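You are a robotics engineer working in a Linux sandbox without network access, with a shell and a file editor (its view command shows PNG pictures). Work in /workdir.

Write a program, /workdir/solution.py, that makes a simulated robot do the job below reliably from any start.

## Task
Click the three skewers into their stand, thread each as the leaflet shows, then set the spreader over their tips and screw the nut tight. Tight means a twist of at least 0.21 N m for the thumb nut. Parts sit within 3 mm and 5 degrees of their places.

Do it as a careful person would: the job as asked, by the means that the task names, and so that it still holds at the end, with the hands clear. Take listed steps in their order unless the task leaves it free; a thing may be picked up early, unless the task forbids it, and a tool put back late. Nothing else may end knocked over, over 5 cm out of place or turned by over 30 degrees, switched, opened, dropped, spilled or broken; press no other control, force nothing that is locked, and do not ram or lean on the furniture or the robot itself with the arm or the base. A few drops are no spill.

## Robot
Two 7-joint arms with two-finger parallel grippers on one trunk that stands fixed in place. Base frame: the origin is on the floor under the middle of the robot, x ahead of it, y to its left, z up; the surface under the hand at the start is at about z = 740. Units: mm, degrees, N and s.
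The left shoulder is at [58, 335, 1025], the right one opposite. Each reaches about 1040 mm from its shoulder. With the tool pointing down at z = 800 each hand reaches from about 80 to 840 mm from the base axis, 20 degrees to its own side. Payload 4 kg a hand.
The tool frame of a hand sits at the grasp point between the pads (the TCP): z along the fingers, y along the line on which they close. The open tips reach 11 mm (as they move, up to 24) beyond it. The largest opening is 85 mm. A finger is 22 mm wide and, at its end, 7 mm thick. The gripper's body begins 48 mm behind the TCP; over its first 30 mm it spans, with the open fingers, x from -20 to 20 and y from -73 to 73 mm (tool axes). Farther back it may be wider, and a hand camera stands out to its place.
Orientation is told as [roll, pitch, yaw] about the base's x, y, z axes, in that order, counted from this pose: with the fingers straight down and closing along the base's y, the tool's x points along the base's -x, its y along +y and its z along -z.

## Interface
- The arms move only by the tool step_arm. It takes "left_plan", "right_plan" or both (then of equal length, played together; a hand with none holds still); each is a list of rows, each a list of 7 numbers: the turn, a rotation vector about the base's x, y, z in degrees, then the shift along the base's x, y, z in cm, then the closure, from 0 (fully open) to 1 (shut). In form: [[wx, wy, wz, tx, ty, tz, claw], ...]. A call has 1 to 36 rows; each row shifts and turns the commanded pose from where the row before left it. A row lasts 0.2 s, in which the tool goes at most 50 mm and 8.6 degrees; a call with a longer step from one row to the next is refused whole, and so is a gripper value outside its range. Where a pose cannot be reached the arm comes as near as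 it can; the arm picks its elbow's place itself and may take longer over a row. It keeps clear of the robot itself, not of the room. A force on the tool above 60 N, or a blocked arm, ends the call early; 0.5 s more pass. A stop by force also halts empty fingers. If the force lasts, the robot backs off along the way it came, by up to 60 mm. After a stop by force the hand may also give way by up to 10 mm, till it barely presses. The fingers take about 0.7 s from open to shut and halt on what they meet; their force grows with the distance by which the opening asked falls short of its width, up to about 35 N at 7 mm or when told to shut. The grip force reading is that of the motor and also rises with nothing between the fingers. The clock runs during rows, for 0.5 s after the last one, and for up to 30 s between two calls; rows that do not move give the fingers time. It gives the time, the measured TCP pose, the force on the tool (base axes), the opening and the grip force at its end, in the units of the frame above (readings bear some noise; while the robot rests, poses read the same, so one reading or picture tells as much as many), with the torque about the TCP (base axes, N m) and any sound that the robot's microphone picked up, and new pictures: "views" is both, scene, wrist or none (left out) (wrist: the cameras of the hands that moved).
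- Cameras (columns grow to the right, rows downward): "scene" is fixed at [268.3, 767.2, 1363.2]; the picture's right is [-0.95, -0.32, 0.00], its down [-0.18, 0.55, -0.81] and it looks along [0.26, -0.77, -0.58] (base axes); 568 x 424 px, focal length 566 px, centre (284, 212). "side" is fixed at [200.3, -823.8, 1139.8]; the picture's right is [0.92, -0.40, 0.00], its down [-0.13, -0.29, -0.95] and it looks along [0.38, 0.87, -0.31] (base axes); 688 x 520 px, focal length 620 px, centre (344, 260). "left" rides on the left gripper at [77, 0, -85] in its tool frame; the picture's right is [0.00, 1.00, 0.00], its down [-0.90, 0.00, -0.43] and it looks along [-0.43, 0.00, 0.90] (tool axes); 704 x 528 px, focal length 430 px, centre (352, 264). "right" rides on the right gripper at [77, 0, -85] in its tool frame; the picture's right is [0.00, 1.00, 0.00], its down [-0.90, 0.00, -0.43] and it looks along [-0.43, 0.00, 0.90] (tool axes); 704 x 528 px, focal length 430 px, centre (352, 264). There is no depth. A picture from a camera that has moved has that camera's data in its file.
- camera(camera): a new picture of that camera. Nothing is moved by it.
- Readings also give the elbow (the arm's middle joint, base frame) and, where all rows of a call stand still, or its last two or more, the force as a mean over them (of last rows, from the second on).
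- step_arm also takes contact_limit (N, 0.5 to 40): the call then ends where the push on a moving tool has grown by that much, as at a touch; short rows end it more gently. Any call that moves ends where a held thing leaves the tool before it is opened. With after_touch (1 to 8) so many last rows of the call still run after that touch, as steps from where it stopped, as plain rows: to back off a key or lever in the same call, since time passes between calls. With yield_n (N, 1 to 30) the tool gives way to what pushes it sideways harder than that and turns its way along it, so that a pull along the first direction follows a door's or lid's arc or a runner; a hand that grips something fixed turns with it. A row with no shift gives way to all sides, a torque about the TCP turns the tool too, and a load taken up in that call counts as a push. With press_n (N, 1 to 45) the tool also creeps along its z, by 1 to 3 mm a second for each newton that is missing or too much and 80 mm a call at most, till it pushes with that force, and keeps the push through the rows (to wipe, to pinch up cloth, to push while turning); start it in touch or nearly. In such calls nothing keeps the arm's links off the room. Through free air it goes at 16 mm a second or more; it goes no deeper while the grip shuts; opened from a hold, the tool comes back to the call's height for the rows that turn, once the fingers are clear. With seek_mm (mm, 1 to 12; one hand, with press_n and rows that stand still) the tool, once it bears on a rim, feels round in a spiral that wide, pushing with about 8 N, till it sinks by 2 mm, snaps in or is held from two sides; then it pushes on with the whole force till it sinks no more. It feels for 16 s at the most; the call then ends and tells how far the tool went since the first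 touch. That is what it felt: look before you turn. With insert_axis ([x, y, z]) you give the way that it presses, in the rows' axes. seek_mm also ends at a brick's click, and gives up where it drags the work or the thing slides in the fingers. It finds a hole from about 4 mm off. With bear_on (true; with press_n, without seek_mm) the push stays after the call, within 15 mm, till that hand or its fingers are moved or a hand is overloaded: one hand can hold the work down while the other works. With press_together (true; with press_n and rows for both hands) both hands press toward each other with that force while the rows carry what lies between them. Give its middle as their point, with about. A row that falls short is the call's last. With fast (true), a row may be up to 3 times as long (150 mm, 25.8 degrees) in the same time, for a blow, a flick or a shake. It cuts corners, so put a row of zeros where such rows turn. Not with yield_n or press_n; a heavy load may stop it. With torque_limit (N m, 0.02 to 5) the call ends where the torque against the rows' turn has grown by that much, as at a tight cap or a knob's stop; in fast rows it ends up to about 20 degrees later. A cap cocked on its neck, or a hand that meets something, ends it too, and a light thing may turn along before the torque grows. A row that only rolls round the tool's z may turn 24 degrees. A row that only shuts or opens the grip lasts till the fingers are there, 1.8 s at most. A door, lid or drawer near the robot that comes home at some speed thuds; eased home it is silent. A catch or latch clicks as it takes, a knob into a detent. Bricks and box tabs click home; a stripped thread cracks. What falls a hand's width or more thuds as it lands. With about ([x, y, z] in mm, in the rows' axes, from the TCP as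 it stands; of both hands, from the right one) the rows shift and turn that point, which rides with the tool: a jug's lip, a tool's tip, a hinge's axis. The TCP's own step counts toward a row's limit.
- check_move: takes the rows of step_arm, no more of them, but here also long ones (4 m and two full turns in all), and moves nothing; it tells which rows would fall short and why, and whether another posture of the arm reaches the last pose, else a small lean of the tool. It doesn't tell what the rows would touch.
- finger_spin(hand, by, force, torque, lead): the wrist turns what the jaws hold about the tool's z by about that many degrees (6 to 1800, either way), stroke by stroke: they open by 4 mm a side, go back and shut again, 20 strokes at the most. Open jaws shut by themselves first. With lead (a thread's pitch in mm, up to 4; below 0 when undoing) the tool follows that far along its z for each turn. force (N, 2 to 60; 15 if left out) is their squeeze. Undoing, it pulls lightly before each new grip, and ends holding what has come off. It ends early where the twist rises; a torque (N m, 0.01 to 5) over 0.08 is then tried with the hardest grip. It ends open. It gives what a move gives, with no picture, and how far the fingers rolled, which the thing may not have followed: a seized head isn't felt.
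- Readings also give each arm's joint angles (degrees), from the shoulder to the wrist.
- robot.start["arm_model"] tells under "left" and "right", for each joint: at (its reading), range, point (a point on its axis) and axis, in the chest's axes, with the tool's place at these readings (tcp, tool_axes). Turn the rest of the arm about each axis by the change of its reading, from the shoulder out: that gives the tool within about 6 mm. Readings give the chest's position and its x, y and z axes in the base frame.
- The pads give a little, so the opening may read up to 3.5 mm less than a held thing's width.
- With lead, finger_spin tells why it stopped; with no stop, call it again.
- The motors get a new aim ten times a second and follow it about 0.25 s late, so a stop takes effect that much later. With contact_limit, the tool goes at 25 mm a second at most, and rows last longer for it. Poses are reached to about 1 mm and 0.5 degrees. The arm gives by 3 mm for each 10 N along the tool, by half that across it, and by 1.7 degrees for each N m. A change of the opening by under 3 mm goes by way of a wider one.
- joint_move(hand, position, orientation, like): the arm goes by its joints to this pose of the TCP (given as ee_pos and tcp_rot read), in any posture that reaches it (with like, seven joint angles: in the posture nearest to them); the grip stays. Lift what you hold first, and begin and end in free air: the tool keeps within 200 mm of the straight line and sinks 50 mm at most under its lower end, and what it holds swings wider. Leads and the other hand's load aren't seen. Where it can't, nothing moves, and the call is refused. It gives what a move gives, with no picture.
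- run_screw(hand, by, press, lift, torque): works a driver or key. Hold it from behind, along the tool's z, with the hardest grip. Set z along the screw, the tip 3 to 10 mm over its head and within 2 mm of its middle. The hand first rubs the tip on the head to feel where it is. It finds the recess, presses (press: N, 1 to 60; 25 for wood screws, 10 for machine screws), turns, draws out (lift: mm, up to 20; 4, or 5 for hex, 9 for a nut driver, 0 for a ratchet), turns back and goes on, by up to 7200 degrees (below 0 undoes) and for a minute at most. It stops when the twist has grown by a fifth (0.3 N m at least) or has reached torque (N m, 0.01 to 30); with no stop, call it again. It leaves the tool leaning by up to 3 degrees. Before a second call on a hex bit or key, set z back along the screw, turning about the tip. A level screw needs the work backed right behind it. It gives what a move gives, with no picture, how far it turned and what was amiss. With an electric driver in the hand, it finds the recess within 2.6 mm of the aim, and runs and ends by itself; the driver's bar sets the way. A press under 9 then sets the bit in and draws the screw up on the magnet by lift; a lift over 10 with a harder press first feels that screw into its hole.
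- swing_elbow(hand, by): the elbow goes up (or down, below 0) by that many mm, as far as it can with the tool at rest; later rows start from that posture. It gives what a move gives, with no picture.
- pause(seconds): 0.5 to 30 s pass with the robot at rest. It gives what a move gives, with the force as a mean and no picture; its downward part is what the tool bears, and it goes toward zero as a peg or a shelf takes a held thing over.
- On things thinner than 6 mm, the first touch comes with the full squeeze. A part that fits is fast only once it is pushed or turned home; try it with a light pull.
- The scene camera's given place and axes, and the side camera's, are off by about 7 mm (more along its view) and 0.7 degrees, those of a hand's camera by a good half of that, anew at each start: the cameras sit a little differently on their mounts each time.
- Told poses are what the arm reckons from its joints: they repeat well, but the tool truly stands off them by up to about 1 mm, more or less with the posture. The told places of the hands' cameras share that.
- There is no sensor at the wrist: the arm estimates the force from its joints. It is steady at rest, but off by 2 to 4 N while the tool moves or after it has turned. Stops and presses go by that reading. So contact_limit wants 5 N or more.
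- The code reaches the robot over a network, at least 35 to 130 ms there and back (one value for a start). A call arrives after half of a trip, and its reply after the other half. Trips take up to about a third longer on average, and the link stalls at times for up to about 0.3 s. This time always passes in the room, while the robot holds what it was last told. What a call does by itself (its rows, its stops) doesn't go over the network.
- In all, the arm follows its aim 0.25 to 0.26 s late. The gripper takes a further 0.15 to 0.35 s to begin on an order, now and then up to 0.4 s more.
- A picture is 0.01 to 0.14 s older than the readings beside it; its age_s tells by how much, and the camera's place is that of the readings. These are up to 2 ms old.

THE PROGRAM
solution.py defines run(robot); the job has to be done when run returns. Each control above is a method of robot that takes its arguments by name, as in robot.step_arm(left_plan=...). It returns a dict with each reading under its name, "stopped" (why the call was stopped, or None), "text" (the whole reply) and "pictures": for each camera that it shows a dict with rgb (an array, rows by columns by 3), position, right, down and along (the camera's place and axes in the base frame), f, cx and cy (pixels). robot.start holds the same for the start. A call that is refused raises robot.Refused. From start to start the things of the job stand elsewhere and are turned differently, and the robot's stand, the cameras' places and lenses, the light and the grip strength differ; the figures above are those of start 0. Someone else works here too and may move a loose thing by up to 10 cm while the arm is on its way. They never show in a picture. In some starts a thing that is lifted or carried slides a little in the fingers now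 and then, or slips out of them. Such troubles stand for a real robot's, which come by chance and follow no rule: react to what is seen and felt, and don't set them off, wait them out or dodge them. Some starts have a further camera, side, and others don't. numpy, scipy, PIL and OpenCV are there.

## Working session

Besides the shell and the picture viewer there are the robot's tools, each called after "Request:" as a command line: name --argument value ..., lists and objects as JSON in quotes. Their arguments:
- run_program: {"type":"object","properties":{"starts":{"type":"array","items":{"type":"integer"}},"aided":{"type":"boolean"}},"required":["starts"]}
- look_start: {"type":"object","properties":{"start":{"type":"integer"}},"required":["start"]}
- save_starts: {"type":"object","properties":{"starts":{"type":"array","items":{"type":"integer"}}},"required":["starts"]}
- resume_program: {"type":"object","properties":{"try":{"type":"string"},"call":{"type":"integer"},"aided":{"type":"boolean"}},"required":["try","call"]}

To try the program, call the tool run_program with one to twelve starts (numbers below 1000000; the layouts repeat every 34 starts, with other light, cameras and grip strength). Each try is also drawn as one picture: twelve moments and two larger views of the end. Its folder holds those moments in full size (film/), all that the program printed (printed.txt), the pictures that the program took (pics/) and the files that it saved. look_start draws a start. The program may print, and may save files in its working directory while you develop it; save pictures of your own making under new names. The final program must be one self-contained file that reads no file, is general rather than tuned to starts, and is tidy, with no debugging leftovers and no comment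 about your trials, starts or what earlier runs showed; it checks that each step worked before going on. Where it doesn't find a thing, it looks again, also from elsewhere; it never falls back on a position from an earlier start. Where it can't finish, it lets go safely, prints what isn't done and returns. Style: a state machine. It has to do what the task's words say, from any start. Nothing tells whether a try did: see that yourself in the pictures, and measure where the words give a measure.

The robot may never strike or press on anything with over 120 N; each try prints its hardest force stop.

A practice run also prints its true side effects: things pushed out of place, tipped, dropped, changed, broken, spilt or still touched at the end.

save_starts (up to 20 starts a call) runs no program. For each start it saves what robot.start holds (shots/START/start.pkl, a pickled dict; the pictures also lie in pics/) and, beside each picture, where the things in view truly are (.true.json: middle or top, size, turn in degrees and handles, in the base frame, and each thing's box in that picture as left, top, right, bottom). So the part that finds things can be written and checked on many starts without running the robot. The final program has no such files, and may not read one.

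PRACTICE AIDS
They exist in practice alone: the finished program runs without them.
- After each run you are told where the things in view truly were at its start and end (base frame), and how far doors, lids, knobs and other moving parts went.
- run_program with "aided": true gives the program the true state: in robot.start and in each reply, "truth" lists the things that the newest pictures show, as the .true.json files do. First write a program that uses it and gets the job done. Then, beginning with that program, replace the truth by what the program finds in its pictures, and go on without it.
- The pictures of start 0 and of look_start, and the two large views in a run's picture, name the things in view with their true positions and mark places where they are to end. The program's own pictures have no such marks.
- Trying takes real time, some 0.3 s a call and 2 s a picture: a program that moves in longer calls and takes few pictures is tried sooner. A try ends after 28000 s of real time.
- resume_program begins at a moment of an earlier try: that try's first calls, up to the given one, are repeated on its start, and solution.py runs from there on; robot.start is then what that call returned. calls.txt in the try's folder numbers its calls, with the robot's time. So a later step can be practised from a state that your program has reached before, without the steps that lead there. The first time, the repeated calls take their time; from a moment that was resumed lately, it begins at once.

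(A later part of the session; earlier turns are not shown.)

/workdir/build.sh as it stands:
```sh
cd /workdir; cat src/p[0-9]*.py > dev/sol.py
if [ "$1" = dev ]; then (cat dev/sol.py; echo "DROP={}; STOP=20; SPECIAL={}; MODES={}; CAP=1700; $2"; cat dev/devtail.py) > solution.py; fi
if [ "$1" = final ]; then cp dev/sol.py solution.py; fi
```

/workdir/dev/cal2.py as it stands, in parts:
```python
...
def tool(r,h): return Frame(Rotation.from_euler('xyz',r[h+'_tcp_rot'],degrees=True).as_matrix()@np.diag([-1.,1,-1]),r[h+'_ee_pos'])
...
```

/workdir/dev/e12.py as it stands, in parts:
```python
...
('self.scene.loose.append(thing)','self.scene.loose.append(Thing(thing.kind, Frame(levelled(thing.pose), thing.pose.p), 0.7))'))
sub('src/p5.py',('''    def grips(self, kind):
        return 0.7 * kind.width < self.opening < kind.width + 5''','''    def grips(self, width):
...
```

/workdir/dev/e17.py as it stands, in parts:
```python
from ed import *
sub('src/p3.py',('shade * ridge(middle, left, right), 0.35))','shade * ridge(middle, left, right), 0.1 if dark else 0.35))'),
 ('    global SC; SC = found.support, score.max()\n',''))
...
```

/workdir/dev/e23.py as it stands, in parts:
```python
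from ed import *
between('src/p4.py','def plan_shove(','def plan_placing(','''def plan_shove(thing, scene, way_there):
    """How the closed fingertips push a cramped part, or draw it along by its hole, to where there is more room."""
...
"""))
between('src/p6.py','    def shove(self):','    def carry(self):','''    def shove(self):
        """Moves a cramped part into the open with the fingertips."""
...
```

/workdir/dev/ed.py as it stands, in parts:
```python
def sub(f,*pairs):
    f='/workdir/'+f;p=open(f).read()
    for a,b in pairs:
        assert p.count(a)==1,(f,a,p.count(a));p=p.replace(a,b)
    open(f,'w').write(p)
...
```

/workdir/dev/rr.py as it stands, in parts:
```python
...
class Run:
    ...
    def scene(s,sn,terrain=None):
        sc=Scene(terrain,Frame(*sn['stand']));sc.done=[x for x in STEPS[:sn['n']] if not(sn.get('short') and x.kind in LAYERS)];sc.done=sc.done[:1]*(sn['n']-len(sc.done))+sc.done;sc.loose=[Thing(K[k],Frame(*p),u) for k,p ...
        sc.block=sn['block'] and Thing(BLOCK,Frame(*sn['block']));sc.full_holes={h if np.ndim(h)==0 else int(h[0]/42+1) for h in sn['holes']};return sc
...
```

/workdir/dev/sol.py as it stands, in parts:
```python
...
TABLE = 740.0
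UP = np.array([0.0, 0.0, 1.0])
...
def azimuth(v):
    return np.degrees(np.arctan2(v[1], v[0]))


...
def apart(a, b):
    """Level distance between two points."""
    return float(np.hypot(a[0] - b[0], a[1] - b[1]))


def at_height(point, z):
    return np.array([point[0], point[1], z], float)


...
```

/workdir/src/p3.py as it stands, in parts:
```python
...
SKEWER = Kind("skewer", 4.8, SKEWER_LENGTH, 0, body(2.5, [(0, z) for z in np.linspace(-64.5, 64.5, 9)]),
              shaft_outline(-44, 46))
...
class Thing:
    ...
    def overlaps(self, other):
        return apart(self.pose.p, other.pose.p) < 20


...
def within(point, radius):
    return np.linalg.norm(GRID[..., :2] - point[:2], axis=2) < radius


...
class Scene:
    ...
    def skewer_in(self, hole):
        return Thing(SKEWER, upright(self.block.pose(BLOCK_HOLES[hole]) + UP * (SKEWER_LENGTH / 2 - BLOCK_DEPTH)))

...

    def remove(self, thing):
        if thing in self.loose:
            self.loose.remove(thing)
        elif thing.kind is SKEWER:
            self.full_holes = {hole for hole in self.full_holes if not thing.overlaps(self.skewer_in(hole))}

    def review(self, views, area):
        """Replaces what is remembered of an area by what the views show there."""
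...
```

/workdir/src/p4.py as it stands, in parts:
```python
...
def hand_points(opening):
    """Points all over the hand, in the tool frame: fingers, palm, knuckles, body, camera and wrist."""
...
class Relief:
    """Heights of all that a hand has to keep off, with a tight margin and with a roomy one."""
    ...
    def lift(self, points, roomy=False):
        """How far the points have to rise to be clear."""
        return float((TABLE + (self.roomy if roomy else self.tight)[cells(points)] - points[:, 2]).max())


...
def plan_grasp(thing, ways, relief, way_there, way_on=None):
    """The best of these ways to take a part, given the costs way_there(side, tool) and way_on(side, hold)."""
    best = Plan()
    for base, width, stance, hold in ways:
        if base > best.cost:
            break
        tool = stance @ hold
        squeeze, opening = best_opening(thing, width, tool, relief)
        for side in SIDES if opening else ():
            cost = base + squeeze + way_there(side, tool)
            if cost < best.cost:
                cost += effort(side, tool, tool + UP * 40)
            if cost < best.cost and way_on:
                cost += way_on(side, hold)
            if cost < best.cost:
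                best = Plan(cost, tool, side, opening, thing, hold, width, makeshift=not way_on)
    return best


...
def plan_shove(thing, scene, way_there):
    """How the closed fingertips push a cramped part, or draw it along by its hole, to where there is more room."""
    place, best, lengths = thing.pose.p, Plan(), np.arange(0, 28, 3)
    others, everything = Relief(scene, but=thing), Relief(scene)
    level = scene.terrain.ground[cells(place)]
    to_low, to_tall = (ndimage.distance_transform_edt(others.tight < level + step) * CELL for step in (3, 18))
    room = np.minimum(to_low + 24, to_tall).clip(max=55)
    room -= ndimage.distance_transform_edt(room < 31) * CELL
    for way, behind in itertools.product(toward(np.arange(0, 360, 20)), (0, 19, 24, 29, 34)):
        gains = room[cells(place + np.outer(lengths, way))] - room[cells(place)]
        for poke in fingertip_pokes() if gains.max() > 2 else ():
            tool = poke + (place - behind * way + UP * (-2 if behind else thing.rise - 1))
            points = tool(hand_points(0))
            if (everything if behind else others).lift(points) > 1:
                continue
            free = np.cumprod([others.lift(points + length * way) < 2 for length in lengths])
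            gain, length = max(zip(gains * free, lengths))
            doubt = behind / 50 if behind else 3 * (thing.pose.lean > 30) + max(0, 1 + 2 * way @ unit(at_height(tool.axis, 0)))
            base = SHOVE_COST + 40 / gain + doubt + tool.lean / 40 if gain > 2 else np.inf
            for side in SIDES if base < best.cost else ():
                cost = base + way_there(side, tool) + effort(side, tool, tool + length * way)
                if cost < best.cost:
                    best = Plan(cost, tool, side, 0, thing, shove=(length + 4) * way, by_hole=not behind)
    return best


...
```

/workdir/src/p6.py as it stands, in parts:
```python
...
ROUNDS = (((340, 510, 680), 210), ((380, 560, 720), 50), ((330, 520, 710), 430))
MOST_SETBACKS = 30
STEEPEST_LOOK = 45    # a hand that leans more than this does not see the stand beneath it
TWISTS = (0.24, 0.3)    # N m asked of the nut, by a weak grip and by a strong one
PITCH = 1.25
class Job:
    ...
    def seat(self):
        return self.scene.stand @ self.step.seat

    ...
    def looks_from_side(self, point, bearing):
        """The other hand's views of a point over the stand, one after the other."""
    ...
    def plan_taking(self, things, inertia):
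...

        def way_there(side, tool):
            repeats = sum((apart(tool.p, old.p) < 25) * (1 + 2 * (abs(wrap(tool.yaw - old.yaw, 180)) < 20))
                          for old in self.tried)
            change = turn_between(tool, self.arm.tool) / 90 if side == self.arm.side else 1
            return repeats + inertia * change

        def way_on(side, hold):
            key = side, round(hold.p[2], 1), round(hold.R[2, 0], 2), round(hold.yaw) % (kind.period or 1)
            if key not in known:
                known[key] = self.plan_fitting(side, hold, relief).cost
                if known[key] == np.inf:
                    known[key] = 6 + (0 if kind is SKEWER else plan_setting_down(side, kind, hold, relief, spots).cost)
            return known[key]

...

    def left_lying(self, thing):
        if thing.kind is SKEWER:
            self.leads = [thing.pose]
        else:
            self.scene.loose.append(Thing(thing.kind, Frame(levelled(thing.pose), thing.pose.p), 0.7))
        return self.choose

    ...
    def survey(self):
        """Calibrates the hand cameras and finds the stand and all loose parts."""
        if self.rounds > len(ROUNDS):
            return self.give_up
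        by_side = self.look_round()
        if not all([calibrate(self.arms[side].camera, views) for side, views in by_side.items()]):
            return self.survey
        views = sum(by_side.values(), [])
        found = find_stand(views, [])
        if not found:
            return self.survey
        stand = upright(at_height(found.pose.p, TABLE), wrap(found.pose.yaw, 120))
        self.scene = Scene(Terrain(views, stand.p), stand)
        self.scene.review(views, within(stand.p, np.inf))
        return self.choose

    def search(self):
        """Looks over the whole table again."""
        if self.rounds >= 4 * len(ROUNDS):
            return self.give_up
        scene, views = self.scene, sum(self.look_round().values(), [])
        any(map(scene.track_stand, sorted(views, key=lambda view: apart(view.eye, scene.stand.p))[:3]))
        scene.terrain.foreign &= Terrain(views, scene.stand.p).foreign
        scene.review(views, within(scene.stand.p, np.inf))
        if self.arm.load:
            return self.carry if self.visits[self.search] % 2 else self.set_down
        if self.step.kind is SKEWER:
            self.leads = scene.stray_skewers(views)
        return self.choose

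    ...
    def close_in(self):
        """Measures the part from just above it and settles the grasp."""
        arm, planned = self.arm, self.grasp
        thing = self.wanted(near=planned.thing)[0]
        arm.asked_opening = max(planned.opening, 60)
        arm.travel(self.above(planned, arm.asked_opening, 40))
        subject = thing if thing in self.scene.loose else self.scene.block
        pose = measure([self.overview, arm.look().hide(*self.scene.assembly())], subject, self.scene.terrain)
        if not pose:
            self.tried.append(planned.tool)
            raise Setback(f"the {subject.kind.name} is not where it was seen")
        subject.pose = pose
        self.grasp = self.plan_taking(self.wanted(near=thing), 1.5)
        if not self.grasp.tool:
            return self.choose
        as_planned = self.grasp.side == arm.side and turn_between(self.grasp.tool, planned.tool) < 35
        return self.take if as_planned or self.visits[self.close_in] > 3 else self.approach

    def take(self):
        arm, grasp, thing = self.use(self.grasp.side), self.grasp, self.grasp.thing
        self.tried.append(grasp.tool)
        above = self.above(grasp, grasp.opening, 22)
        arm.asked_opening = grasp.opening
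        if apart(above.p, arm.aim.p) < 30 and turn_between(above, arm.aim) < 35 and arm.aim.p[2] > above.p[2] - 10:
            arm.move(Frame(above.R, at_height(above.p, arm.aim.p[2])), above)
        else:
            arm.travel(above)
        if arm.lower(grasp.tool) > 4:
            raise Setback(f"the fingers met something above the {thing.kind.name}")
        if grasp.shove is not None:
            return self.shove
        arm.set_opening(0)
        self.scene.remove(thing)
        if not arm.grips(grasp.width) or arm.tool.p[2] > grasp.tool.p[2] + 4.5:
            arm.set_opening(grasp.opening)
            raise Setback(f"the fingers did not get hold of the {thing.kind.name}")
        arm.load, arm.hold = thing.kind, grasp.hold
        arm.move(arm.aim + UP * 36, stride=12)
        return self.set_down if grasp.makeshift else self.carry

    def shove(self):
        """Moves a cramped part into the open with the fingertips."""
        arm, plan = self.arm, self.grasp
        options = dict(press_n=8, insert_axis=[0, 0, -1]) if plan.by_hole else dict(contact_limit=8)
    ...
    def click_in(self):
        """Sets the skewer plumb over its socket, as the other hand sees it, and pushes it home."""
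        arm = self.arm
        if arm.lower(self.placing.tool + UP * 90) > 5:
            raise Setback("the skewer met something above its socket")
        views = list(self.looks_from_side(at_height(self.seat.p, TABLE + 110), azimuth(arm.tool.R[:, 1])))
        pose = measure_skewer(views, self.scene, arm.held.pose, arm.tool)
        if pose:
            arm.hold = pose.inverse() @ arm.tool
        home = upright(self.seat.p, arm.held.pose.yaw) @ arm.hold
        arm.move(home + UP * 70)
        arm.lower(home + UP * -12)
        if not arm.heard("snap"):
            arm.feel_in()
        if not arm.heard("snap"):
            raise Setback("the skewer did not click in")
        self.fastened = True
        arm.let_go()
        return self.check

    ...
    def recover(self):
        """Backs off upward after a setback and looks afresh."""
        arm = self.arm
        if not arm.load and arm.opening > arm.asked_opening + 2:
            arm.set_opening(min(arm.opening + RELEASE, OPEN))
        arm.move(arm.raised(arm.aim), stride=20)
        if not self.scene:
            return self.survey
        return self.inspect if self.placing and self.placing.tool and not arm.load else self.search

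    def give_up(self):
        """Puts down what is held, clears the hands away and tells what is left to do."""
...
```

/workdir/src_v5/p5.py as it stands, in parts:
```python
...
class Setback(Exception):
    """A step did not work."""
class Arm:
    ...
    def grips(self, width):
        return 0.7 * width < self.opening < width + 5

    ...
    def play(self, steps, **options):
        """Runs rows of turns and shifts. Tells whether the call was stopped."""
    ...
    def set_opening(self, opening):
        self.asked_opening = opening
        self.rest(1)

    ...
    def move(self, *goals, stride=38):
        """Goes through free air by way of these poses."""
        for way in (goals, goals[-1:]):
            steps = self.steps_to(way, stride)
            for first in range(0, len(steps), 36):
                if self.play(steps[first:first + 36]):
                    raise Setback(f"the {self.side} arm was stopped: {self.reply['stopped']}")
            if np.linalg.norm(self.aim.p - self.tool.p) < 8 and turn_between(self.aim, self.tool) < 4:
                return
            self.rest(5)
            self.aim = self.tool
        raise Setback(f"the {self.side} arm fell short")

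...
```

```bash
cd /workdir; cat dev/lg.sh; grep -v "^  stand" runs/015_start330/log.txt | cut -c1-230 | sed -n 22,125p
```

```text
# brief log
grep -v '^   #' $1/log.txt | grep -v -E '^== (choose|approach|close_in|recover|align|carry|check|take|search)|track_stand|measure: from block' | sed -E 's/ \| fits.*//; s/^  stand .*LEADS/  LEADS/; s/ cpu [0-9]+//; s/ +/ /g; s/(\.[0-9][0-9])[0-9]+/\1/' | cut -c1-170
   #17 51.0 r n12 [754.2, -81.5, 934.9] F [-1.3, -2.6, 1.6] op 85.3 j [  5  48 -17  63  -2  44  33] 
   #18 52.2 r n3 views=wrist [754.0, -82.0, 935.2] F [-1.7, -1.6, 1.6] op 85.3 j [  5  48 -17  63  -3  43  33] 
== close_in [0 skewer] cpu 16
   #19 54.3 r n2 [797.1, -125.1, 937.2] F [-2.8, -1.2, 0.8] op 60.3 j [  1  53 -18  52  -3  50  36] 
   #20 55.5 r n3 views=wrist [797.0, -125.1, 937.3] F [-2.9, -1.2, 0.7] op 60.3 j [  1  53 -18  52  -3  50  36] 
  measure: from block [791.9 -81.2 753.5] yaw 103.5 lean 0.4 s0.90 TRUE  -> [791.9 -81.2 754. ] yaw 103.5 lean 0.0 | fits ([791.9 -81.2 754. ] yaw 103.5 lean 0.0 s0.86)
== take [0 skewer] cpu 17
  grasp right cost 0.40 [ 798.2 -125.5  833.7] yaw -135.0 lean 30.0 to 45 open 30.8 thing [ 801.7 -122.   808.5] yaw 0.0 lean 0.0 hold z 25.2  
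   #21 57.3 r n2 [798.9, -125.1, 921.4] F [-2.1, -2.3, 1.6] op 31.3 j [  1  54 -18  53  -3  48  37] 
   #22 61.5 r n18 contact_limit=8 [798.3, -125.4, 833.8] F [-0.8, 0.3, 1.1] op 31.3 j [  0  59 -18  59  -3  38  39] 
   #23 62.7 r n1 [798.3, -125.4, 834.0] F [-0.7, 0.2, 1.0] op 4.9 j [  0  59 -18  59  -3  38  39] 
   #24 63.9 r n3 [798.3, -125.5, 869.9] F [0.2, 1.3, -0.1] op 4.9 j [  1  57 -18  57  -3  42  38] 
== carry [0 skewer] cpu 17
   #25 67.3 r n14 [681.3, -105.5, 1030.3] F [0.7, 1.1, -0.1] op 4.9 j [ -4  50 -31  43  -4  82  74] 
== align [0 skewer] cpu 17
  placing cost 1.57 [ 680.9 -105.   837.2] yaw -90.1 lean 30.0 to 90
   #26 68.5 r n3 views=wrist [681.4, -104.9, 1029.9] F [0.6, 0.8, 0.2] op 4.9 j [ -4  51 -31  43  -4  82  74] 
  track_stand: from [ 628.9 -100.1  740. ] yaw -0.1 lean 0.0 TRUE skewer stand[631.0, -100.0, 817.0]y-90.0t0 -> True | fits ([ 631.1 -101.8  739.8] yaw -0.1 lean 0.0 s0.93) ([ 631.  -101.8  739.7] yaw -0.2 lean 0.0 s0.94) ([ 631. 
   #27 70.5 r n3 [684.4, -106.2, 1029.8] F [0.1, 1.8, -0.3] op 4.9 j [  1  60 -32  21  -1 100  86] 
== click_in [0 skewer] cpu 17
  placing cost 1.34 [ 684.3 -106.7  837.2] yaw -75.2 lean 30.0 to 105
   #28 75.2 r n21 contact_limit=8 [684.5, -106.4, 926.5] F [1.0, -0.6, 1.0] op 4.9 j [ -2  61 -32  40  -1  83  91] 
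   #29 81.0 l n26 [536.3, -76.9, 992.9] F [0.2, -1.8, 1.4] op 85.3 j [ 22  45 -48  64  44  75 122] 
   #30 82.2 l n3 views=wrist [536.9, -76.5, 994.2] F [0.2, -1.9, 1.9] op 85.3 j [ 22  44 -48  64  44  75 122] 
  measure_skewer: from [ 683.3 -101.8  901.3] yaw 59.9 lean 0.3 TRUE  -> [ 683.2 -101.3  901.3] yaw 60.0 lean 4.5 | fits ([632.7 -99.2 740.1] yaw -0.2 lean 0.0 s0.66) ([632.5 -99.1 740.2] yaw 0.4 lean 0.0 s0.68) ([632.8 -99.2 740.
   #31 83.7 r n1 [685.1, -107.7, 907.2] F [-0.1, -0.3, 1.5] op 4.9 j [ -5  63 -34  41  -3  80  94] 
   #32 87.0 r n17 contact_limit=8 [685.5, -108.5, 856.1] F [-0.2, 0.7, 0.3] op 4.9 j [ -6  67 -33  45  -3  75  96] {'stopped': 'stopped in row 13 (right hand): the force on the tool change'}
   #33 98.8 r n5 press_n=10 seek_mm=4 insert_axis=[0, 0, -1] [683.9, -113.6, 838.0] F [1.2, -0.1, 0.2] op 4.9 j [ -7  66 -34  50  -3  69  98] {'stopped': 'stopped in row 5 (right hand): it sank and bears again, or i', 'the right t
!! SETBACK the skewer did not click in
== recover [0 skewer] cpu 18
   #34 101.4 r n10 [683.1, -113.6, 1029.6] F [0.7, 0.5, -1.1] op 4.9 j [ -3  58 -34  29  -4  94  89] 
== search [0 skewer] cpu 18
   #35 107.2 l n26 [479.9, 431.2, 1010.0] F [2.9, 3.5, -4.6] op 85.3 j [-19  19  -8  90   3  70  10] 
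   #36 111.6 r n19 [480.4, -431.0, 1008.9] F [-0.1, 0.2, 0.8] op 4.9 j [-16  19  -4  90   1  70  12] 
   #37 115.3 l n12 [346.1, 31.2, 1069.8] F [1.0, 3.9, -3.6] op 85.3 j [ 27   7 -39 101  30  65 -77] 
   #38 117.2 l n3 views=wrist [345.0, 30.5, 1070.0] F [1.8, 3.9, -3.2] op 85.3 j [ 27   7 -39 101  30  65 -77] 
   #39 118.9 l n5 [527.0, 30.0, 1070.1] F [1.3, 3.8, -3.6] op 85.3 j [ 18  23 -35  81  35  65 -60] 
   #40 120.1 l n3 views=wrist [526.3, 30.7, 1069.8] F [1.5, 3.6, -3.6] op 85.3 j [ 18  23 -35  81  35  65 -60] 
   #41 121.7 l n5 [685.8, 29.8, 1071.1] F [1.0, 3.9, -3.6] op 85.3 j [ 18  42 -32  49  38  74 -44] 
   #42 122.9 l n3 views=wrist [686.6, 30.0, 1070.7] F [1.2, 3.0, -3.6] op 85.3 j [ 18  42 -32  49  38  74 -44] 
   #43 125.9 l n12 [479.2, 429.9, 1009.4] F [3.5, 3.3, -4.7] op 85.3 j [-43  24 -42  89  16  72  -2] 
   #44 128.6 l n0 position=[480.0, 430.0, 1010.0] orientation=[0, 0, 180] like=[-13, 19, 0, 90, 0, 71, 13] [480.1, 430.1, 1009.9] F [3.7, 3.4, -5.4] op 85.3 j [-13  18   0  90   0  70  13] 
  track_stand: from [ 631.  -101.8  740. ] yaw -0.2 lean 0.0 TRUE skewer stand[630.0, -100.0, 817.0]y-90.0t0 -> True | fits ([ 630.4 -100.1  739.6] yaw -0.2 lean 0.0 s0.87) ([ 630.4 -100.1  739.6] yaw 0.1 lean 0.0 s0.88) ([ 630.4 
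== carry [0 skewer] cpu 26
   #45 140.5 r n17 [684.0, -106.7, 1027.5] F [-1.0, -0.4, -1.0] op 4.9 j [ -6  51 -33  45  -8  79  77] 
== align [0 skewer] cpu 26
  placing cost 1.58 [ 682.5 -107.3  836.7] yaw -89.9 lean 34.2 to 90
   #46 141.7 r n3 views=wrist [683.7, -107.6, 1027.7] F [0.0, -0.4, -1.0] op 4.9 j [ -6  51 -33  45  -8  79  77] 
  track_stand: from [ 630.5 -100.2  740. ] yaw 0.1 lean 0.0 TRUE skewer stand[630.0, -100.0, 817.0]y-90.0t0 -> True | fits ([ 630.2 -102.4  739.8] yaw 0.1 lean 0.0 s0.91) ([ 630.1 -102.5  739.8] yaw -0.4 lean 0.0 s0.91) ([ 630.1 -
   #47 143.3 r n2 [682.1, -109.9, 1029.7] F [0.2, 0.2, -0.7] op 4.9 j [ -7  50 -33  46  -8  79  77] 
== click_in [0 skewer] cpu 27
  placing cost 0.15 [ 682.1 -110.   836.7] yaw -90.4 lean 34.2 to 90
   #48 148.1 r n21 contact_limit=8 [682.0, -109.6, 925.9] F [-0.3, 0.4, 1.5] op 4.9 j [ -9  55 -33  57  -7  65  83] 
   #49 153.9 l n26 [534.6, -76.9, 994.3] F [0.2, 0.0, 0.7] op 85.3 j [ 26  42 -39  64  38  72 125] 
   #50 155.1 l n3 views=wrist [534.3, -76.8, 994.8] F [-0.1, -0.4, 0.4] op 85.3 j [ 25  42 -40  64  38  72 125] 
  measure_skewer: from [ 682.1 -102.4  901.2] yaw 45.1 lean 0.2 TRUE  -> [ 682.1 -102.6  901.2] yaw 45.1 lean 1.0 | fits ([632.4 -99.6 740.3] yaw -0.4 lean 0.0 s0.64) ([631.8 -99.4 740.4] yaw 0.9 lean 0.0 s0.69) ([634.5 -99.9 739.
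   #51 156.6 r n1 [681.9, -109.8, 906.6] F [-0.1, -0.5, 0.1] op 4.9 j [-10  57 -33  59  -8  63  85] 
   #52 159.9 r n17 contact_limit=8 [682.1, -110.3, 855.6] F [-0.3, 0.4, -0.3] op 4.9 j [-10  60 -33  62  -7  57  87] {'stopped': 'stopped in row 14 (right hand): the force on the tool change'}
   #53 173.6 r n5 press_n=10 seek_mm=4 insert_axis=[0, 0, -1] [681.4, -115.5, 838.9] F [1.0, 0.8, 1.0] op 4.9 j [-11  61 -34  63  -6  56  90] {'stopped': 'stopped in row 5 (right hand): it sank and bears again, or i', 'the right t
!! SETBACK the skewer did not click in
== recover [0 skewer] cpu 27
   #54 176.2 r n10 [681.0, -115.7, 1028.9] F [1.0, 1.6, -1.5] op 4.9 j [ -8  51 -35  47  -8  78  80] 
== search [0 skewer] cpu 27
   #55 182.0 l n26 [479.7, 430.4, 1010.4] F [2.6, 2.4, -6.0] op 85.3 j [-13  18   0  90   0  70  13] 
   #56 186.0 r n17 [479.7, -431.1, 1009.2] F [-0.5, 1.5, -0.1] op 4.9 j [-17  18  -4  90   1  70  12] 
   #57 187.9 l n6 [296.2, 410.4, 1070.0] F [1.8, 5.0, -3.8] op 85.3 j [-19 -25   9 125  -9  58  32] 
   #58 189.1 l n3 views=wrist [295.9, 410.3, 1069.9] F [1.7, 5.1, -3.3] op 85.3 j [-19 -25   9 125  -9  58  32] 
   #59 191.7 l n6 [486.5, 409.9, 1071.0] F [1.9, 4.2, -3.4] op 85.3 j [-15   0   0 106  -8  48  19] 
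   #60 193.6 l n3 views=wrist [486.4, 409.9, 1071.0] F [2.1, 4.2, -3.3] op 85.3 j [-15   0   0 106  -8  48  19] 
   #61 195.2 l n5 [675.9, 409.5, 1070.3] F [0.9, 4.6, -4.1] op 85.3 j [-9 25  0 73 -5 56 11] 
   #62 196.4 l n3 views=wrist [675.8, 409.7, 1070.8] F [1.4, 4.4, -4.4] op 85.3 j [-9 25  0 73 -5 55 11] 
   #63 198.4 l n6 [479.9, 430.5, 1010.5] F [2.9, 5.2, -5.3] op 85.3 j [-12  18   1  90   0  70  14] 
  track_stand: from [ 630.1 -102.5  740. ] yaw -0.4 lean 0.0 TRUE skewer stand[630.0, -100.0, 817.0]y-90.0t0 -> False | fits ([ 630.1 -102.5  740. ] yaw -0.4 lean 0.0 s0.00) ([ 630.1 -102.5  740. ] yaw -0.4 lean 0.0 s0.00) ([ 630.
  track_stand: from [ 630.1 -102.5  740. ] yaw -0.4 lean 0.0 TRUE skewer stand[630.0, -100.0, 817.0]y-90.0t0 -> False | fits ([ 630.1 -102.5  740. ] yaw -0.4 lean 0.0 s0.00) ([ 630.1 -102.5  740. ] yaw -0.4 lean 0.0 s0.00) ([ 630.
  track_stand: from [ 630.1 -102.5  740. ] yaw -0.4 lean 0.0 TRUE skewer stand[630.0, -100.0, 817.0]y-90.0t0 -> False | fits ([ 630.1 -102.5  740. ] yaw -0.4 lean 0.0 s0.00) ([ 630.1 -102.5  740. ] yaw -0.4 lean 0.0 s0.00) ([ 630.
== set_down [0 skewer] cpu 34
   #64 210.2 r n17 [797.6, -126.1, 893.2] F [-0.3, 0.8, -1.0] op 4.9 j [  0  55 -19  55  -1  45  37] 
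   #65 213.2 r n12 contact_limit=8 [797.4, -125.9, 833.3] F [-0.4, 1.0, 3.3] op 4.9 j [  0  59 -19  59  -1  38  39] 
   #66 214.4 r n1 [797.3, -126.0, 832.1] F [0.3, 0.1, 0.8] op 14.8 j [  0  59 -19  59  -1  38  39] 
   #67 215.6 r n3 [798.6, -126.5, 934.3] F [0.3, -0.3, -0.4] op 14.8 j [  0  53 -19  52  -1  50  36] 
== choose [0 skewer] cpu 35
== study [0 skewer] cpu 35
   #68 218.4 r n10 [775.3, -161.9, 907.7] F [0.0, -0.1, -0.8] op 85.3 j [ 19  48   6  63   2  44 -17] 
   #69 219.6 r n3 views=wrist [775.4, -161.9, 907.2] F [-0.2, -0.4, 0.2] op 85.3 j [ 19  48   6  63   2  44 -17] 
   #70 221.1 r n4 [737.6, -121.8, 910.7] F [-0.2, 0.6, 0.6] op 85.3 j [ 25  45   8  69   3  41 -22] 
   #71 222.2 r n3 views=wrist [737.0, -122.3, 909.0] F [0.2, 0.7, 0.4] op 85.3 j [ 25  45   8  69   3  41 -22] 
   #72 223.8 r n4 [698.6, -83.1, 907.8] F [0.7, -1.0, -0.5] op 85.3 j [ 31  42  10  75   5  39 -28] 
   #73 225.0 r n3 views=wrist [698.7, -83.1, 908.0] F [0.5, -0.9, 0.2] op 85.3 j [ 31  42  10  75   5  39 -28] 
  end_match: from [ 829.1 -113.1  870. ] -> 18.910593 | fits
  end_match: from [857.  -91.5 745.9] -> 20.67936 | fits
  measure_fallen: from [ 801.1 -122.2  808.1] yaw 0.1 lean 5.3 to 45 -> [ 843.1 -102.3  808.2] yaw 74.4 lean 16.6 to 38 | fits
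== take [0 skewer] cpu 40
  grasp right cost 8.61 [ 837.5 -112.5  813.7] yaw -113.3 lean 45.0 to 58 open 22.8 thing [ 843.1 -102.3  808.2] yaw 74.4 lean 16.6 to 38 hold z -10.2  
   #74 233.9 r n16 [836.9, -112.7, 898.5] F [0.6, 0.1, -0.1] op 22.3 j [-10  66 -40  48   0  44  71] 
   #75 237.9 r n17 contact_limit=8 [837.6, -112.5, 815.8] F [1.5, 0.8, 2.7] op 22.3 j [-11  73 -41  50   0  37  75] 
   #76 239.2 r n1 [835.9, -111.5, 814.9] F [-1.0, 2.1, 2.7] op 0.0 j [-11  74 -41  50   0  38  75] 
   #77 241.3 r n1 [834.8, -112.1, 814.3] F [0.0, 0.4, -1.2] op 22.9 j [-11  74 -42  49   0  39  76] 
!! SETBACK the fingers did not get hold of the skewer
== recover [0 skewer] cpu 40
   #78 243.1 r n6 [836.8, -113.2, 932.6] F [1.2, 1.2, -1.3] op 22.9 j [-10  64 -40  46   0  48  69] 
== search [0 skewer] cpu 41
   #79 246.7 r n15 [481.7, -431.1, 1009.5] F [-0.4, 0.3, -1.3] op 22.9 j [-20  19 -10  89   4  71  10] 
   #80 248.9 l n8 [305.9, 190.1, 1069.9] F [2.5, 3.9, -3.8] op 85.3 j [  3 -20 -30 120   4  56 -35] 
   #81 250.1 l n3 views=wrist [306.5, 189.9, 1069.8] F [2.0, 3.5, -4.1] op 85.3 j [  3 -20 -29 120   4  56 -35] 
```

```bash
cd /workdir/dev; cat > e24.py <<'EOF'
from ed import *
sub('src/p3.py',
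("""    def remove(self, thing):
        if thing in self.loose:
            self.loose.remove(thing)
        elif thing.kind is SKEWER:
            self.full_holes = {hole for hole in self.full_holes if not thing.overlaps(self.skewer_in(hole))}
""","""    def holes_of(self, thing):
        \"\"\"The hole of the block in which a thing stands, if there is one.\"\"\"
        standing = self.block and thing.kind is SKEWER and thing.pose.lean < 25
        return {hole for hole in range(3) if standing and thing.overlaps(self.skewer_in(hole))}

    def remove(self, thing):
        self.loose = [other for other in self.loose if other is not thing]
        self.full_holes -= self.holes_of(thing)
"""))
sub('src/p5.py',
("""                if self.play(steps[first:first + 36]):
                    raise Setback(f"the {self.side} arm was stopped: {self.reply['stopped']}")
""","""                if self.play(steps[first:first + 36]):
                    raise Setback(f"the {self.side} arm was stopped: {self.reply['stopped']}")
"""))
sub('src/p6.py',
("MOST_SETBACKS = 30\n","MOST_SETBACKS = 30\nWORKPLACE = 600    # parts are looked for within this distance of the stand\n"),
("self.scene.review(views, within(stand.p, np.inf))","self.scene.review(views, within(stand.p, WORKPLACE))"),
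("scene.review(views, within(scene.stand.p, np.inf))","scene.review(views, within(scene.stand.p, WORKPLACE))"),
("""            return self.carry if self.visits[self.search] % 2 else self.set_down
""","""            patience = 4 if self.arm.load is SKEWER else 2
            return self.carry if self.visits[self.search] % patience else self.set_down
"""),
("""        if thing.kind is SKEWER:
            self.leads = [thing.pose]
""","""        if self.scene.holes_of(thing):
            self.scene.full_holes |= self.scene.holes_of(thing)
        elif thing.kind is SKEWER:
            self.leads = [thing.pose]
"""),
("""        views = list(self.looks_from_side(at_height(self.seat.p, TABLE + 110), azimuth(arm.tool.R[:, 1])))
""","""        bearing = azimuth(arm.tool.R[:, 1]) + (-30, 0, 30)[self.visits[self.click_in] % 3]
        views = list(self.looks_from_side(at_height(self.seat.p, TABLE + 110), bearing))
"""),
("""        def way_there(side, tool):""","""        def way_there(thing, side, tool):"""),
("return repeats + inertia * change","return repeats + inertia * change + 100 * max(0, 0.7 - thing.merit)"),
("""            self.tried.append(planned.tool)
            raise""","""            raise"""),
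("""        arm.set_opening(0)
        self.scene.remove(thing)
        if not arm.grips(grasp.width) or arm.tool.p[2] > grasp.tool.p[2] + 4.5:
            arm.set_opening(grasp.opening)
            raise Setback(f"the fingers did not get hold of the {thing.kind.name}")
        arm.load, arm.hold = thing.kind, grasp.hold
        arm.move(arm.aim + UP * 36, stride=12)
        return self.set_down if grasp.makeshift else self.carry
""","""        arm.set_opening(0)
        as_planned = arm.grips(grasp.width) and arm.tool.p[2] < grasp.tool.p[2] + 4.5
        got_hold = as_planned or self.has_fished_out(thing)
        if got_hold or thing.kind is SKEWER:
            self.scene.remove(thing)
        if not got_hold:
            arm.set_opening(grasp.opening)
            raise Setback(f"the fingers did not get hold of the {thing.kind.name}")
        arm.load, arm.hold = thing.kind, grasp.hold
        arm.move(arm.aim + UP * 36, stride=12)
        return self.carry if as_planned and not grasp.makeshift else self.set_down
"""),
("""    def left_lying(self, thing):""","""    def has_fished_out(self, thing):
        \"\"\"Whether the fingers have hold of a part that fell into the dish, in whatever way, and of nothing else.\"\"\"
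        return (thing.kind is not SKEWER and apart(thing.pose.p, self.scene.stand.p) < 85 and self.arm.opening > 6
                and Relief(self.scene, but=thing).lift(self.arm.tool(hand_points(6)) + UP * 4) < 0)

    def left_lying(self, thing):"""),
("""        if not self.scene:
            return self.survey
""","""        if not self.scene:
            return self.survey
        if self.grasp and self.grasp.tool and self.grasp.tool not in self.tried:
            self.tried.append(self.grasp.tool)
"""))
sub('src/p4.py',
("given the costs way_there(side, tool) and way_on(side, hold).","given the costs way_there(thing, side, tool) and way_on(side, hold)."),
("cost = base + squeeze + way_there(side, tool)","cost = base + squeeze + way_there(thing, side, tool)"),
("cost = base + way_there(side, tool) + effort","cost = base + way_there(thing, side, tool) + effort"))
EOF
python e24.py; cd ..; sh build.sh; grep -h "stopped" runs/01[2-5]*/log.txt | grep -i -E "left the|held|leave" | sed -E 's/.*stopped in row [0-9]+//' | cut -c1-90 | sort | uniq -c; grep -h "SETBACK" runs/01[2-5]*/log.txt | sed -E 's/row [0-9]+//; s/[0-9.]+ N//' | cut -c1-170| sort | uniq -c | sort -rn
```

```text
      1  (left hand): the held thing left the tool; ', 'heard': 'thud'}
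      5  (left hand): the held thing left the tool; '}
      1  (left hand): the held thing left the tool;', 'heard': 'thud'}
      1  (right hand): the held thing left the tool', 'heard': 'thud'}
      3  (right hand): the held thing left the tool; the commanded pose is now the measured one
      1  (right hand): the held thing left the tool;', 'heard': 'thud'}
     15  (right hand): the held thing left the tool;'}
     14 !! SETBACK the shrimp left the fingers
     14 !! SETBACK the sausage left the fingers
     13 !! SETBACK the nut left the fingers
     12 !! SETBACK the pepper left the fingers
     12 !! SETBACK the fingers did not get hold of the shrimp
     11 !! SETBACK the skewer left the fingers
      9 !! SETBACK the onion is not where it was seen
      8 !! SETBACK the onion left the fingers
      8 !! SETBACK the fingers did not get hold of the pepper
      7 !! SETBACK the left arm fell short
      6 !! SETBACK the skewer did not click in
      6 !! SETBACK the fingers did not get hold of the sausage
      5 !! SETBACK the nut does not get tight
      4 !! SETBACK the nut did not come to rest on the stud
      4 !! SETBACK the left arm was stopped: stopped in  (left hand): the arm was blocked (upper arm on something outside); the commanded pose is now the measured one
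      4 !! SETBACK the fingers did not get hold of the skewer
      3 !! SETBACK the spreader left the fingers
      3 !! SETBACK the sausage is not where it was seen
      3 !! SETBACK the right arm was stopped: stopped in  (right hand): the held thing left the tool; the commanded pose is now the measured one
      3 !! SETBACK the fingers missed the shrimp
      3 !! SETBACK the fingers met something above the skewer
      3 !! SETBACK the fingers did not get hold of the nut
      2 !! SETBACK the tomato left the fingers
      2 !! SETBACK the stand is not in sight
      2 !! SETBACK the shrimp is not where it was seen
      2 !! SETBACK the shrimp did not go onto its skewer
      2 !! SETBACK the right arm was stopped: stopped in  (right hand): the arm was blocked (upper arm on something outside); the commanded pose is now the measured one
      1 !! SETBACK the right arm was stopped: stopped in  (right hand): the arm was blocked; the commanded pose is now the measured one
      1 !! SETBACK the right arm fell short
      1 !! SETBACK the pepper is not where it was seen
      1 !! SETBACK the fingers missed the sausage
      1 !! SETBACK the fingers met something above the nut
```

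```bash
cd /workdir; grep -H -B3 -E "SETBACK.*(blocked|left the tool|fell short)" runs/01[2-5]*/log.txt | sed -E 's/runs\///; s/\/log.txt//; s/ F \[[^]]*\]//; s/; the commanded.*//' | cut -c1-190
```

```text
012_start252-!! SETBACK the onion left the fingers
012_start252-== recover [12 onion] cpu 119
012_start252-   #330 803.8 r n1 [629.2, -0.3, 935.1] op 0.0 j [ 33  46   2  57   3  67 -33] {'stopped': 'stopped in row 1 (right hand): the held thing left the tool;'}
012_start252:!! SETBACK the right arm was stopped: stopped in row 1 (right hand): the held thing left the tool
--
012_start256-== recover [11 shrimp] cpu 72
012_start256-   #233 521.2 r n8 [618.5, -281.0, 918.7] op 65.6 j [-21  46 -32  70   3  69  92] 
012_start256-   #234 522.8 r n5 [618.6, -281.2, 919.1] op 65.6 j [-21  46 -32  69   3  69  92] 
012_start256:!! SETBACK the right arm fell short
--
014_start277-== carry [3 spreader] cpu 141
014_start277-  INJECTED DROP tumbling
014_start277-   #145 425.6 l n27 [440.6, -41.6, 1018.1] op 23.1 j [-31 120 -84 128  49 -23  77] {'stopped': 'stopped in row 27 (left hand): the arm was blocked (upper ar', 'hardest press of 
014_start277:!! SETBACK the left arm was stopped: stopped in row 27 (left hand): the arm was blocked (upper arm on something outside)
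--
014_start277-== carry [3 spreader] cpu 159
014_start277-  INJECTED DROP tumbling
014_start277-   #156 469.9 l n26 [436.9, -43.4, 982.9] op 23.1 j [-33 119 -77 125  66 -25  63] {'stopped': 'stopped in row 26 (left hand): the arm was blocked (upper ar', 'hardest press of b
014_start277:!! SETBACK the left arm was stopped: stopped in row 26 (left hand): the arm was blocked (upper arm on something outside)
--
014_start277-== carry [4 nut] cpu 198
014_start277-  INJECTED DROP tumbling
014_start277-   #197 593.8 r n30 [439.2, 42.1, 1001.2] op 29.0 j [-32 120 -80 127  58 -25  69] {'stopped': 'stopped in row 30 (right hand): the arm was blocked (upper a', 'hardest press of b
014_start277:!! SETBACK the right arm was stopped: stopped in row 30 (right hand): the arm was blocked (upper arm on something outside)
--
014_start279-== carry [3 spreader] cpu 124
014_start279-  INJECTED DROP tumbling
014_start279-   #118 350.6 l n28 [435.3, -44.4, 1052.4] op 23.1 j [-28 121 -94 130  22 -23 102] {'stopped': 'stopped in row 27 (left hand): the arm was blocked (upper ar', 'hardest press of 
014_start279:!! SETBACK the left arm was stopped: stopped in row 27 (left hand): the arm was blocked (upper arm on something outside)
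--
014_start279-== carry [3 spreader] cpu 140
014_start279-  INJECTED DROP tumbling
014_start279-   #129 391.9 l n26 [441.0, -39.1, 1065.6] op 23.1 j [-28 122 -97 131  17 -23 105] {'stopped': 'stopped in row 24 (left hand): the arm was blocked (upper ar', 'hardest press of 
014_start279:!! SETBACK the left arm was stopped: stopped in row 24 (left hand): the arm was blocked (upper arm on something outside)
--
014_start279-== carry [4 nut] cpu 164
014_start279-  INJECTED DROP tumbling
014_start279-   #172 514.5 r n30 [445.0, 33.4, 1070.0] op 29.3 j [ -28  122 -101  132    5  -24  115] {'stopped': 'stopped in row 28 (right hand): the arm was blocked; the com', 'hardest pre
014_start279:!! SETBACK the right arm was stopped: stopped in row 28 (right hand): the arm was blocked
--
014_start279-== carry [4 nut] cpu 167
014_start279-  INJECTED DROP tumbling
014_start279-   #182 544.0 r n26 [444.3, 27.5, 1071.4] op 29.3 j [ -28  122 -102  133    0  -26  118] {'stopped': 'stopped in row 24 (right hand): the arm was blocked (upper a', 'hardest pre
014_start279:!! SETBACK the right arm was stopped: stopped in row 24 (right hand): the arm was blocked (upper arm on something outside)
--
014_start284-   #377 946.7 l n5 [922.9, 554.0, 940.4] op 84.8 j [-35  66 -29  47 -32  26  73] 
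014_start284-   #378 947.5 l n1 [922.2, 554.7, 938.0] op 84.5 j [-35  67 -30  47 -32  26  74] 
014_start284-   #379 949.1 l n5 [922.3, 553.8, 936.6] op 84.5 j [-35  67 -30  47 -32  26  74] 
014_start284:!! SETBACK the left arm fell short
--
014_start284-   #398 1001.5 l n5 [923.1, 555.1, 941.2] op 84.8 j [-40  70 -47  47  -1  24  56] 
014_start284-   #399 1002.5 l n1 [923.2, 555.5, 937.6] op 84.5 j [-40  71 -47  46  -1  24  56] 
014_start284-   #400 1004.1 l n5 [922.8, 555.0, 936.5] op 84.5 j [-40  71 -47  47  -1  24  56] 
014_start284:!! SETBACK the left arm fell short
--
014_start284-   #421 1067.9 l n5 [923.3, 554.3, 940.0] op 84.8 j [-36  67 -34  47 -24  25  69] 
014_start284-   #422 1068.7 l n1 [922.8, 554.8, 937.0] op 84.5 j [-37  68 -34  47 -25  25  70] 
014_start284-   #423 1070.3 l n5 [923.1, 554.6, 936.3] op 84.5 j [-37  68 -34  47 -24  25  69] 
014_start284:!! SETBACK the left arm fell short
--
014_start284-   #442 1121.3 l n5 [923.0, 553.4, 940.4] op 84.8 j [-36  67 -33  48 -26  25  70] 
014_start284-   #443 1122.1 l n1 [922.8, 555.6, 937.9] op 84.0 j [-36  67 -33  47 -26  26  70] 
014_start284-   #444 1123.7 l n5 [922.9, 555.1, 937.4] op 84.5 j [-36  67 -33  47 -26  26  70] 
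014_start284:!! SETBACK the left arm fell short
--
014_start284-   #464 1175.1 l n5 [922.8, 552.2, 940.7] op 85.2 j [-37  68 -35  48 -23  24  69] 
014_start284-   #465 1175.9 l n1 [923.6, 554.6, 937.9] op 84.5 j [-37  68 -35  47 -23  25  68] 
014_start284-   #466 1177.5 l n5 [923.5, 554.2, 937.3] op 84.5 j [-37  68 -35  47 -23  25  68] 
014_start284:!! SETBACK the left arm fell short
--
014_start284-   #487 1234.7 l n5 [923.6, 553.6, 940.7] op 84.8 j [-37  68 -34  47 -25  25  70] 
014_start284-   #488 1235.5 l n1 [922.7, 554.9, 937.5] op 84.5 j [-36  68 -34  47 -25  25  70] 
014_start284-   #489 1237.0 l n5 [923.0, 555.0, 937.1] op 84.5 j [-36  68 -34  47 -25  25  70] 
014_start284:!! SETBACK the left arm fell short
--
014_start284-   #508 1286.1 l n5 [922.4, 553.2, 940.2] op 84.8 j [-36  67 -33  48 -27  25  71] 
014_start284-   #509 1286.8 l n1 [923.0, 555.2, 938.1] op 84.0 j [-36  67 -32  46 -27  26  70] 
014_start284-   #510 1288.4 l n5 [923.2, 555.2, 937.1] op 84.0 j [-36  68 -32  46 -27  26  70] 
014_start284:!! SETBACK the left arm fell short
--
015_start317-!! SETBACK the nut left the fingers
015_start317-== recover [19 nut] cpu 318
015_start317-   #653 1594.8 r n6 [791.0, -310.2, 837.7] op 0.0 j [  6  55   4  60   4  44 -21] {'stopped': 'stopped in row 2 (right hand): the held thing left the tool;'}
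015_start317:!! SETBACK the right arm was stopped: stopped in row 2 (right hand): the held thing left the tool
--
015_start322-!! SETBACK the nut left the fingers
015_start322-== recover [19 nut] cpu 112
015_start322-   #364 822.5 r n7 [747.8, -94.5, 810.1] op 0.0 j [ 23  59   7  55  -2  50 -25] {'stopped': 'stopped in row 1 (right hand): the held thing left the tool;'}
015_start322:!! SETBACK the right arm was stopped: stopped in row 1 (right hand): the held thing left the tool
```

```bash
cd /workdir; sed -i 's/^WORKPLACE = 600 /WORKPLACE = 520 /' src/p6.py; sh build.sh dev "SPECIAL={4:.45,7:.45,10:.45,13:.45,16:.45}; CAP=1750"; cd dev; head -c 1800 mock.py; time python mock.py 0 | tail -5; python -m pyflakes sol.py 2>&1 | head
```

```text
from tv import *
import sys,collections
class Mock:
    class Refused(Exception): pass
    def __init__(s,n):
        s.start=pickle.load(open(f'/workdir/shots/{n}/start.pkl','rb'));s.t={h:toolof(s.start,h) for h in SIDES};s.r=dict(s.start);s.time=0;s.calls=0;s.worst=0
    def step_arm(s,left_plan=None,right_plan=None,**k):
        h='left' if left_plan is not None else 'right';rows=left_plan or right_plan;assert 1<=len(rows)<=36
        for r in rows:
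            assert np.linalg.norm(r[:3])<8.6 and np.linalg.norm(r[3:6])<5 and 0<=r[6]<=1,r
            s.t[h]=Frame(turn(r[:3])@s.t[h].R,s.t[h].p+10*np.array(r[3:6]))
            if s.calls>4: s.worst=max(s.worst,strain(h,s.t[h]))
        if 'contact_limit' in k and job.arm.load is NUT and apart(s.t[h].p,job.scene.stand.p)<5: s.t[h].p[2]=920
        s.time+=.2*len(rows)+.6;s.calls+=1
        s.r=dict(s.r);s.r[h+'_ee_pos']=s.t[h].p;s.r[h+'_tcp_rot']=Rotation.from_matrix(s.t[h].R@np.diag([-1.,1,-1])).as_euler('xyz',degrees=True)
        s.r[h+'_joint angles']=[0]*7;s.r[h+'_gripper_force']=30;s.r[h+'_opening']=85*(1-r[6]) if r[6]<1 else job.step.kind.width;s.r['heard']='snap';s.r['stopped']=None
        return s.r
    def finger_spin(s,**k): return dict(s.r,stopped='torque',**{'fingers rolled':'1.0'})
real=Scene.review
sol.measure=lambda v,t,ter:t.pose;sol.measure_held=lambda v,t:t.pose;sol.measure_skewer=lambda v,s,p,t:p;Scene.track_stand=lambda s,v:True;sol.find_seated=lambda v,s,st:st.seat
sol.calibrate=lambda *a:True
take=Job.take;al=Job.align
def t2(self):
    p=self.grasp;print(f'{p.thing.kind.name[:3]}{np.int32(p.thing.pose.p[:2])} {p.side[0]} c{p.cost:.1f} h{p.tool.yaw:.0f} t{p.tool.lean:.0f} o{p.opening-p.thing.kind.width:.0f}',end=' ');return take(self)
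def a2(self):
    p=self.placing;print(f'> c{p.cost:.1f} h{p.t
python3.13: No module named pyflakesTraceback (most recent call last):
  File "/workdir/dev/mock.py", line 29, in <module>
    T,D,cams=views(n);m=Mock(n);job=Job(m);lr=job.look_round
             ~~~~~^^^
  File "/workdir/dev/tv.py", line 9, in views
    T,D=load(s);cams={}
        ~~~~^^^
  File "/workdir/dev/ds.py", line 4, in load
    T,D=pickle.load(open(f'/workdir/runs/{run}_start{s}/data.pkl','rb'))
                    ~~~~^^^^^^^^^^^^^^^^^^^^^^^^^^^^^^^^^^^^^^^^^^^^^^^
FileNotFoundError: [Errno 2] No such file or directory: '/workdir/runs/008_start0/data.pkl'

real	0m0.409s
user	0m0.553s
sys	0m0.050s
```

```bash
cd /workdir/dev; time python mock.py 17 | tail -5 | cut -c1-200
```

```text
The skewers are threaded, the spreader is on and the nut is tight.
17 cpu 33 time 584 calls 325 worst 1.00 [582.59  53.16 740.  ] -0.9246653005378676
real	0m34.104s
user	0m34.025s
sys	0m0.343s
```

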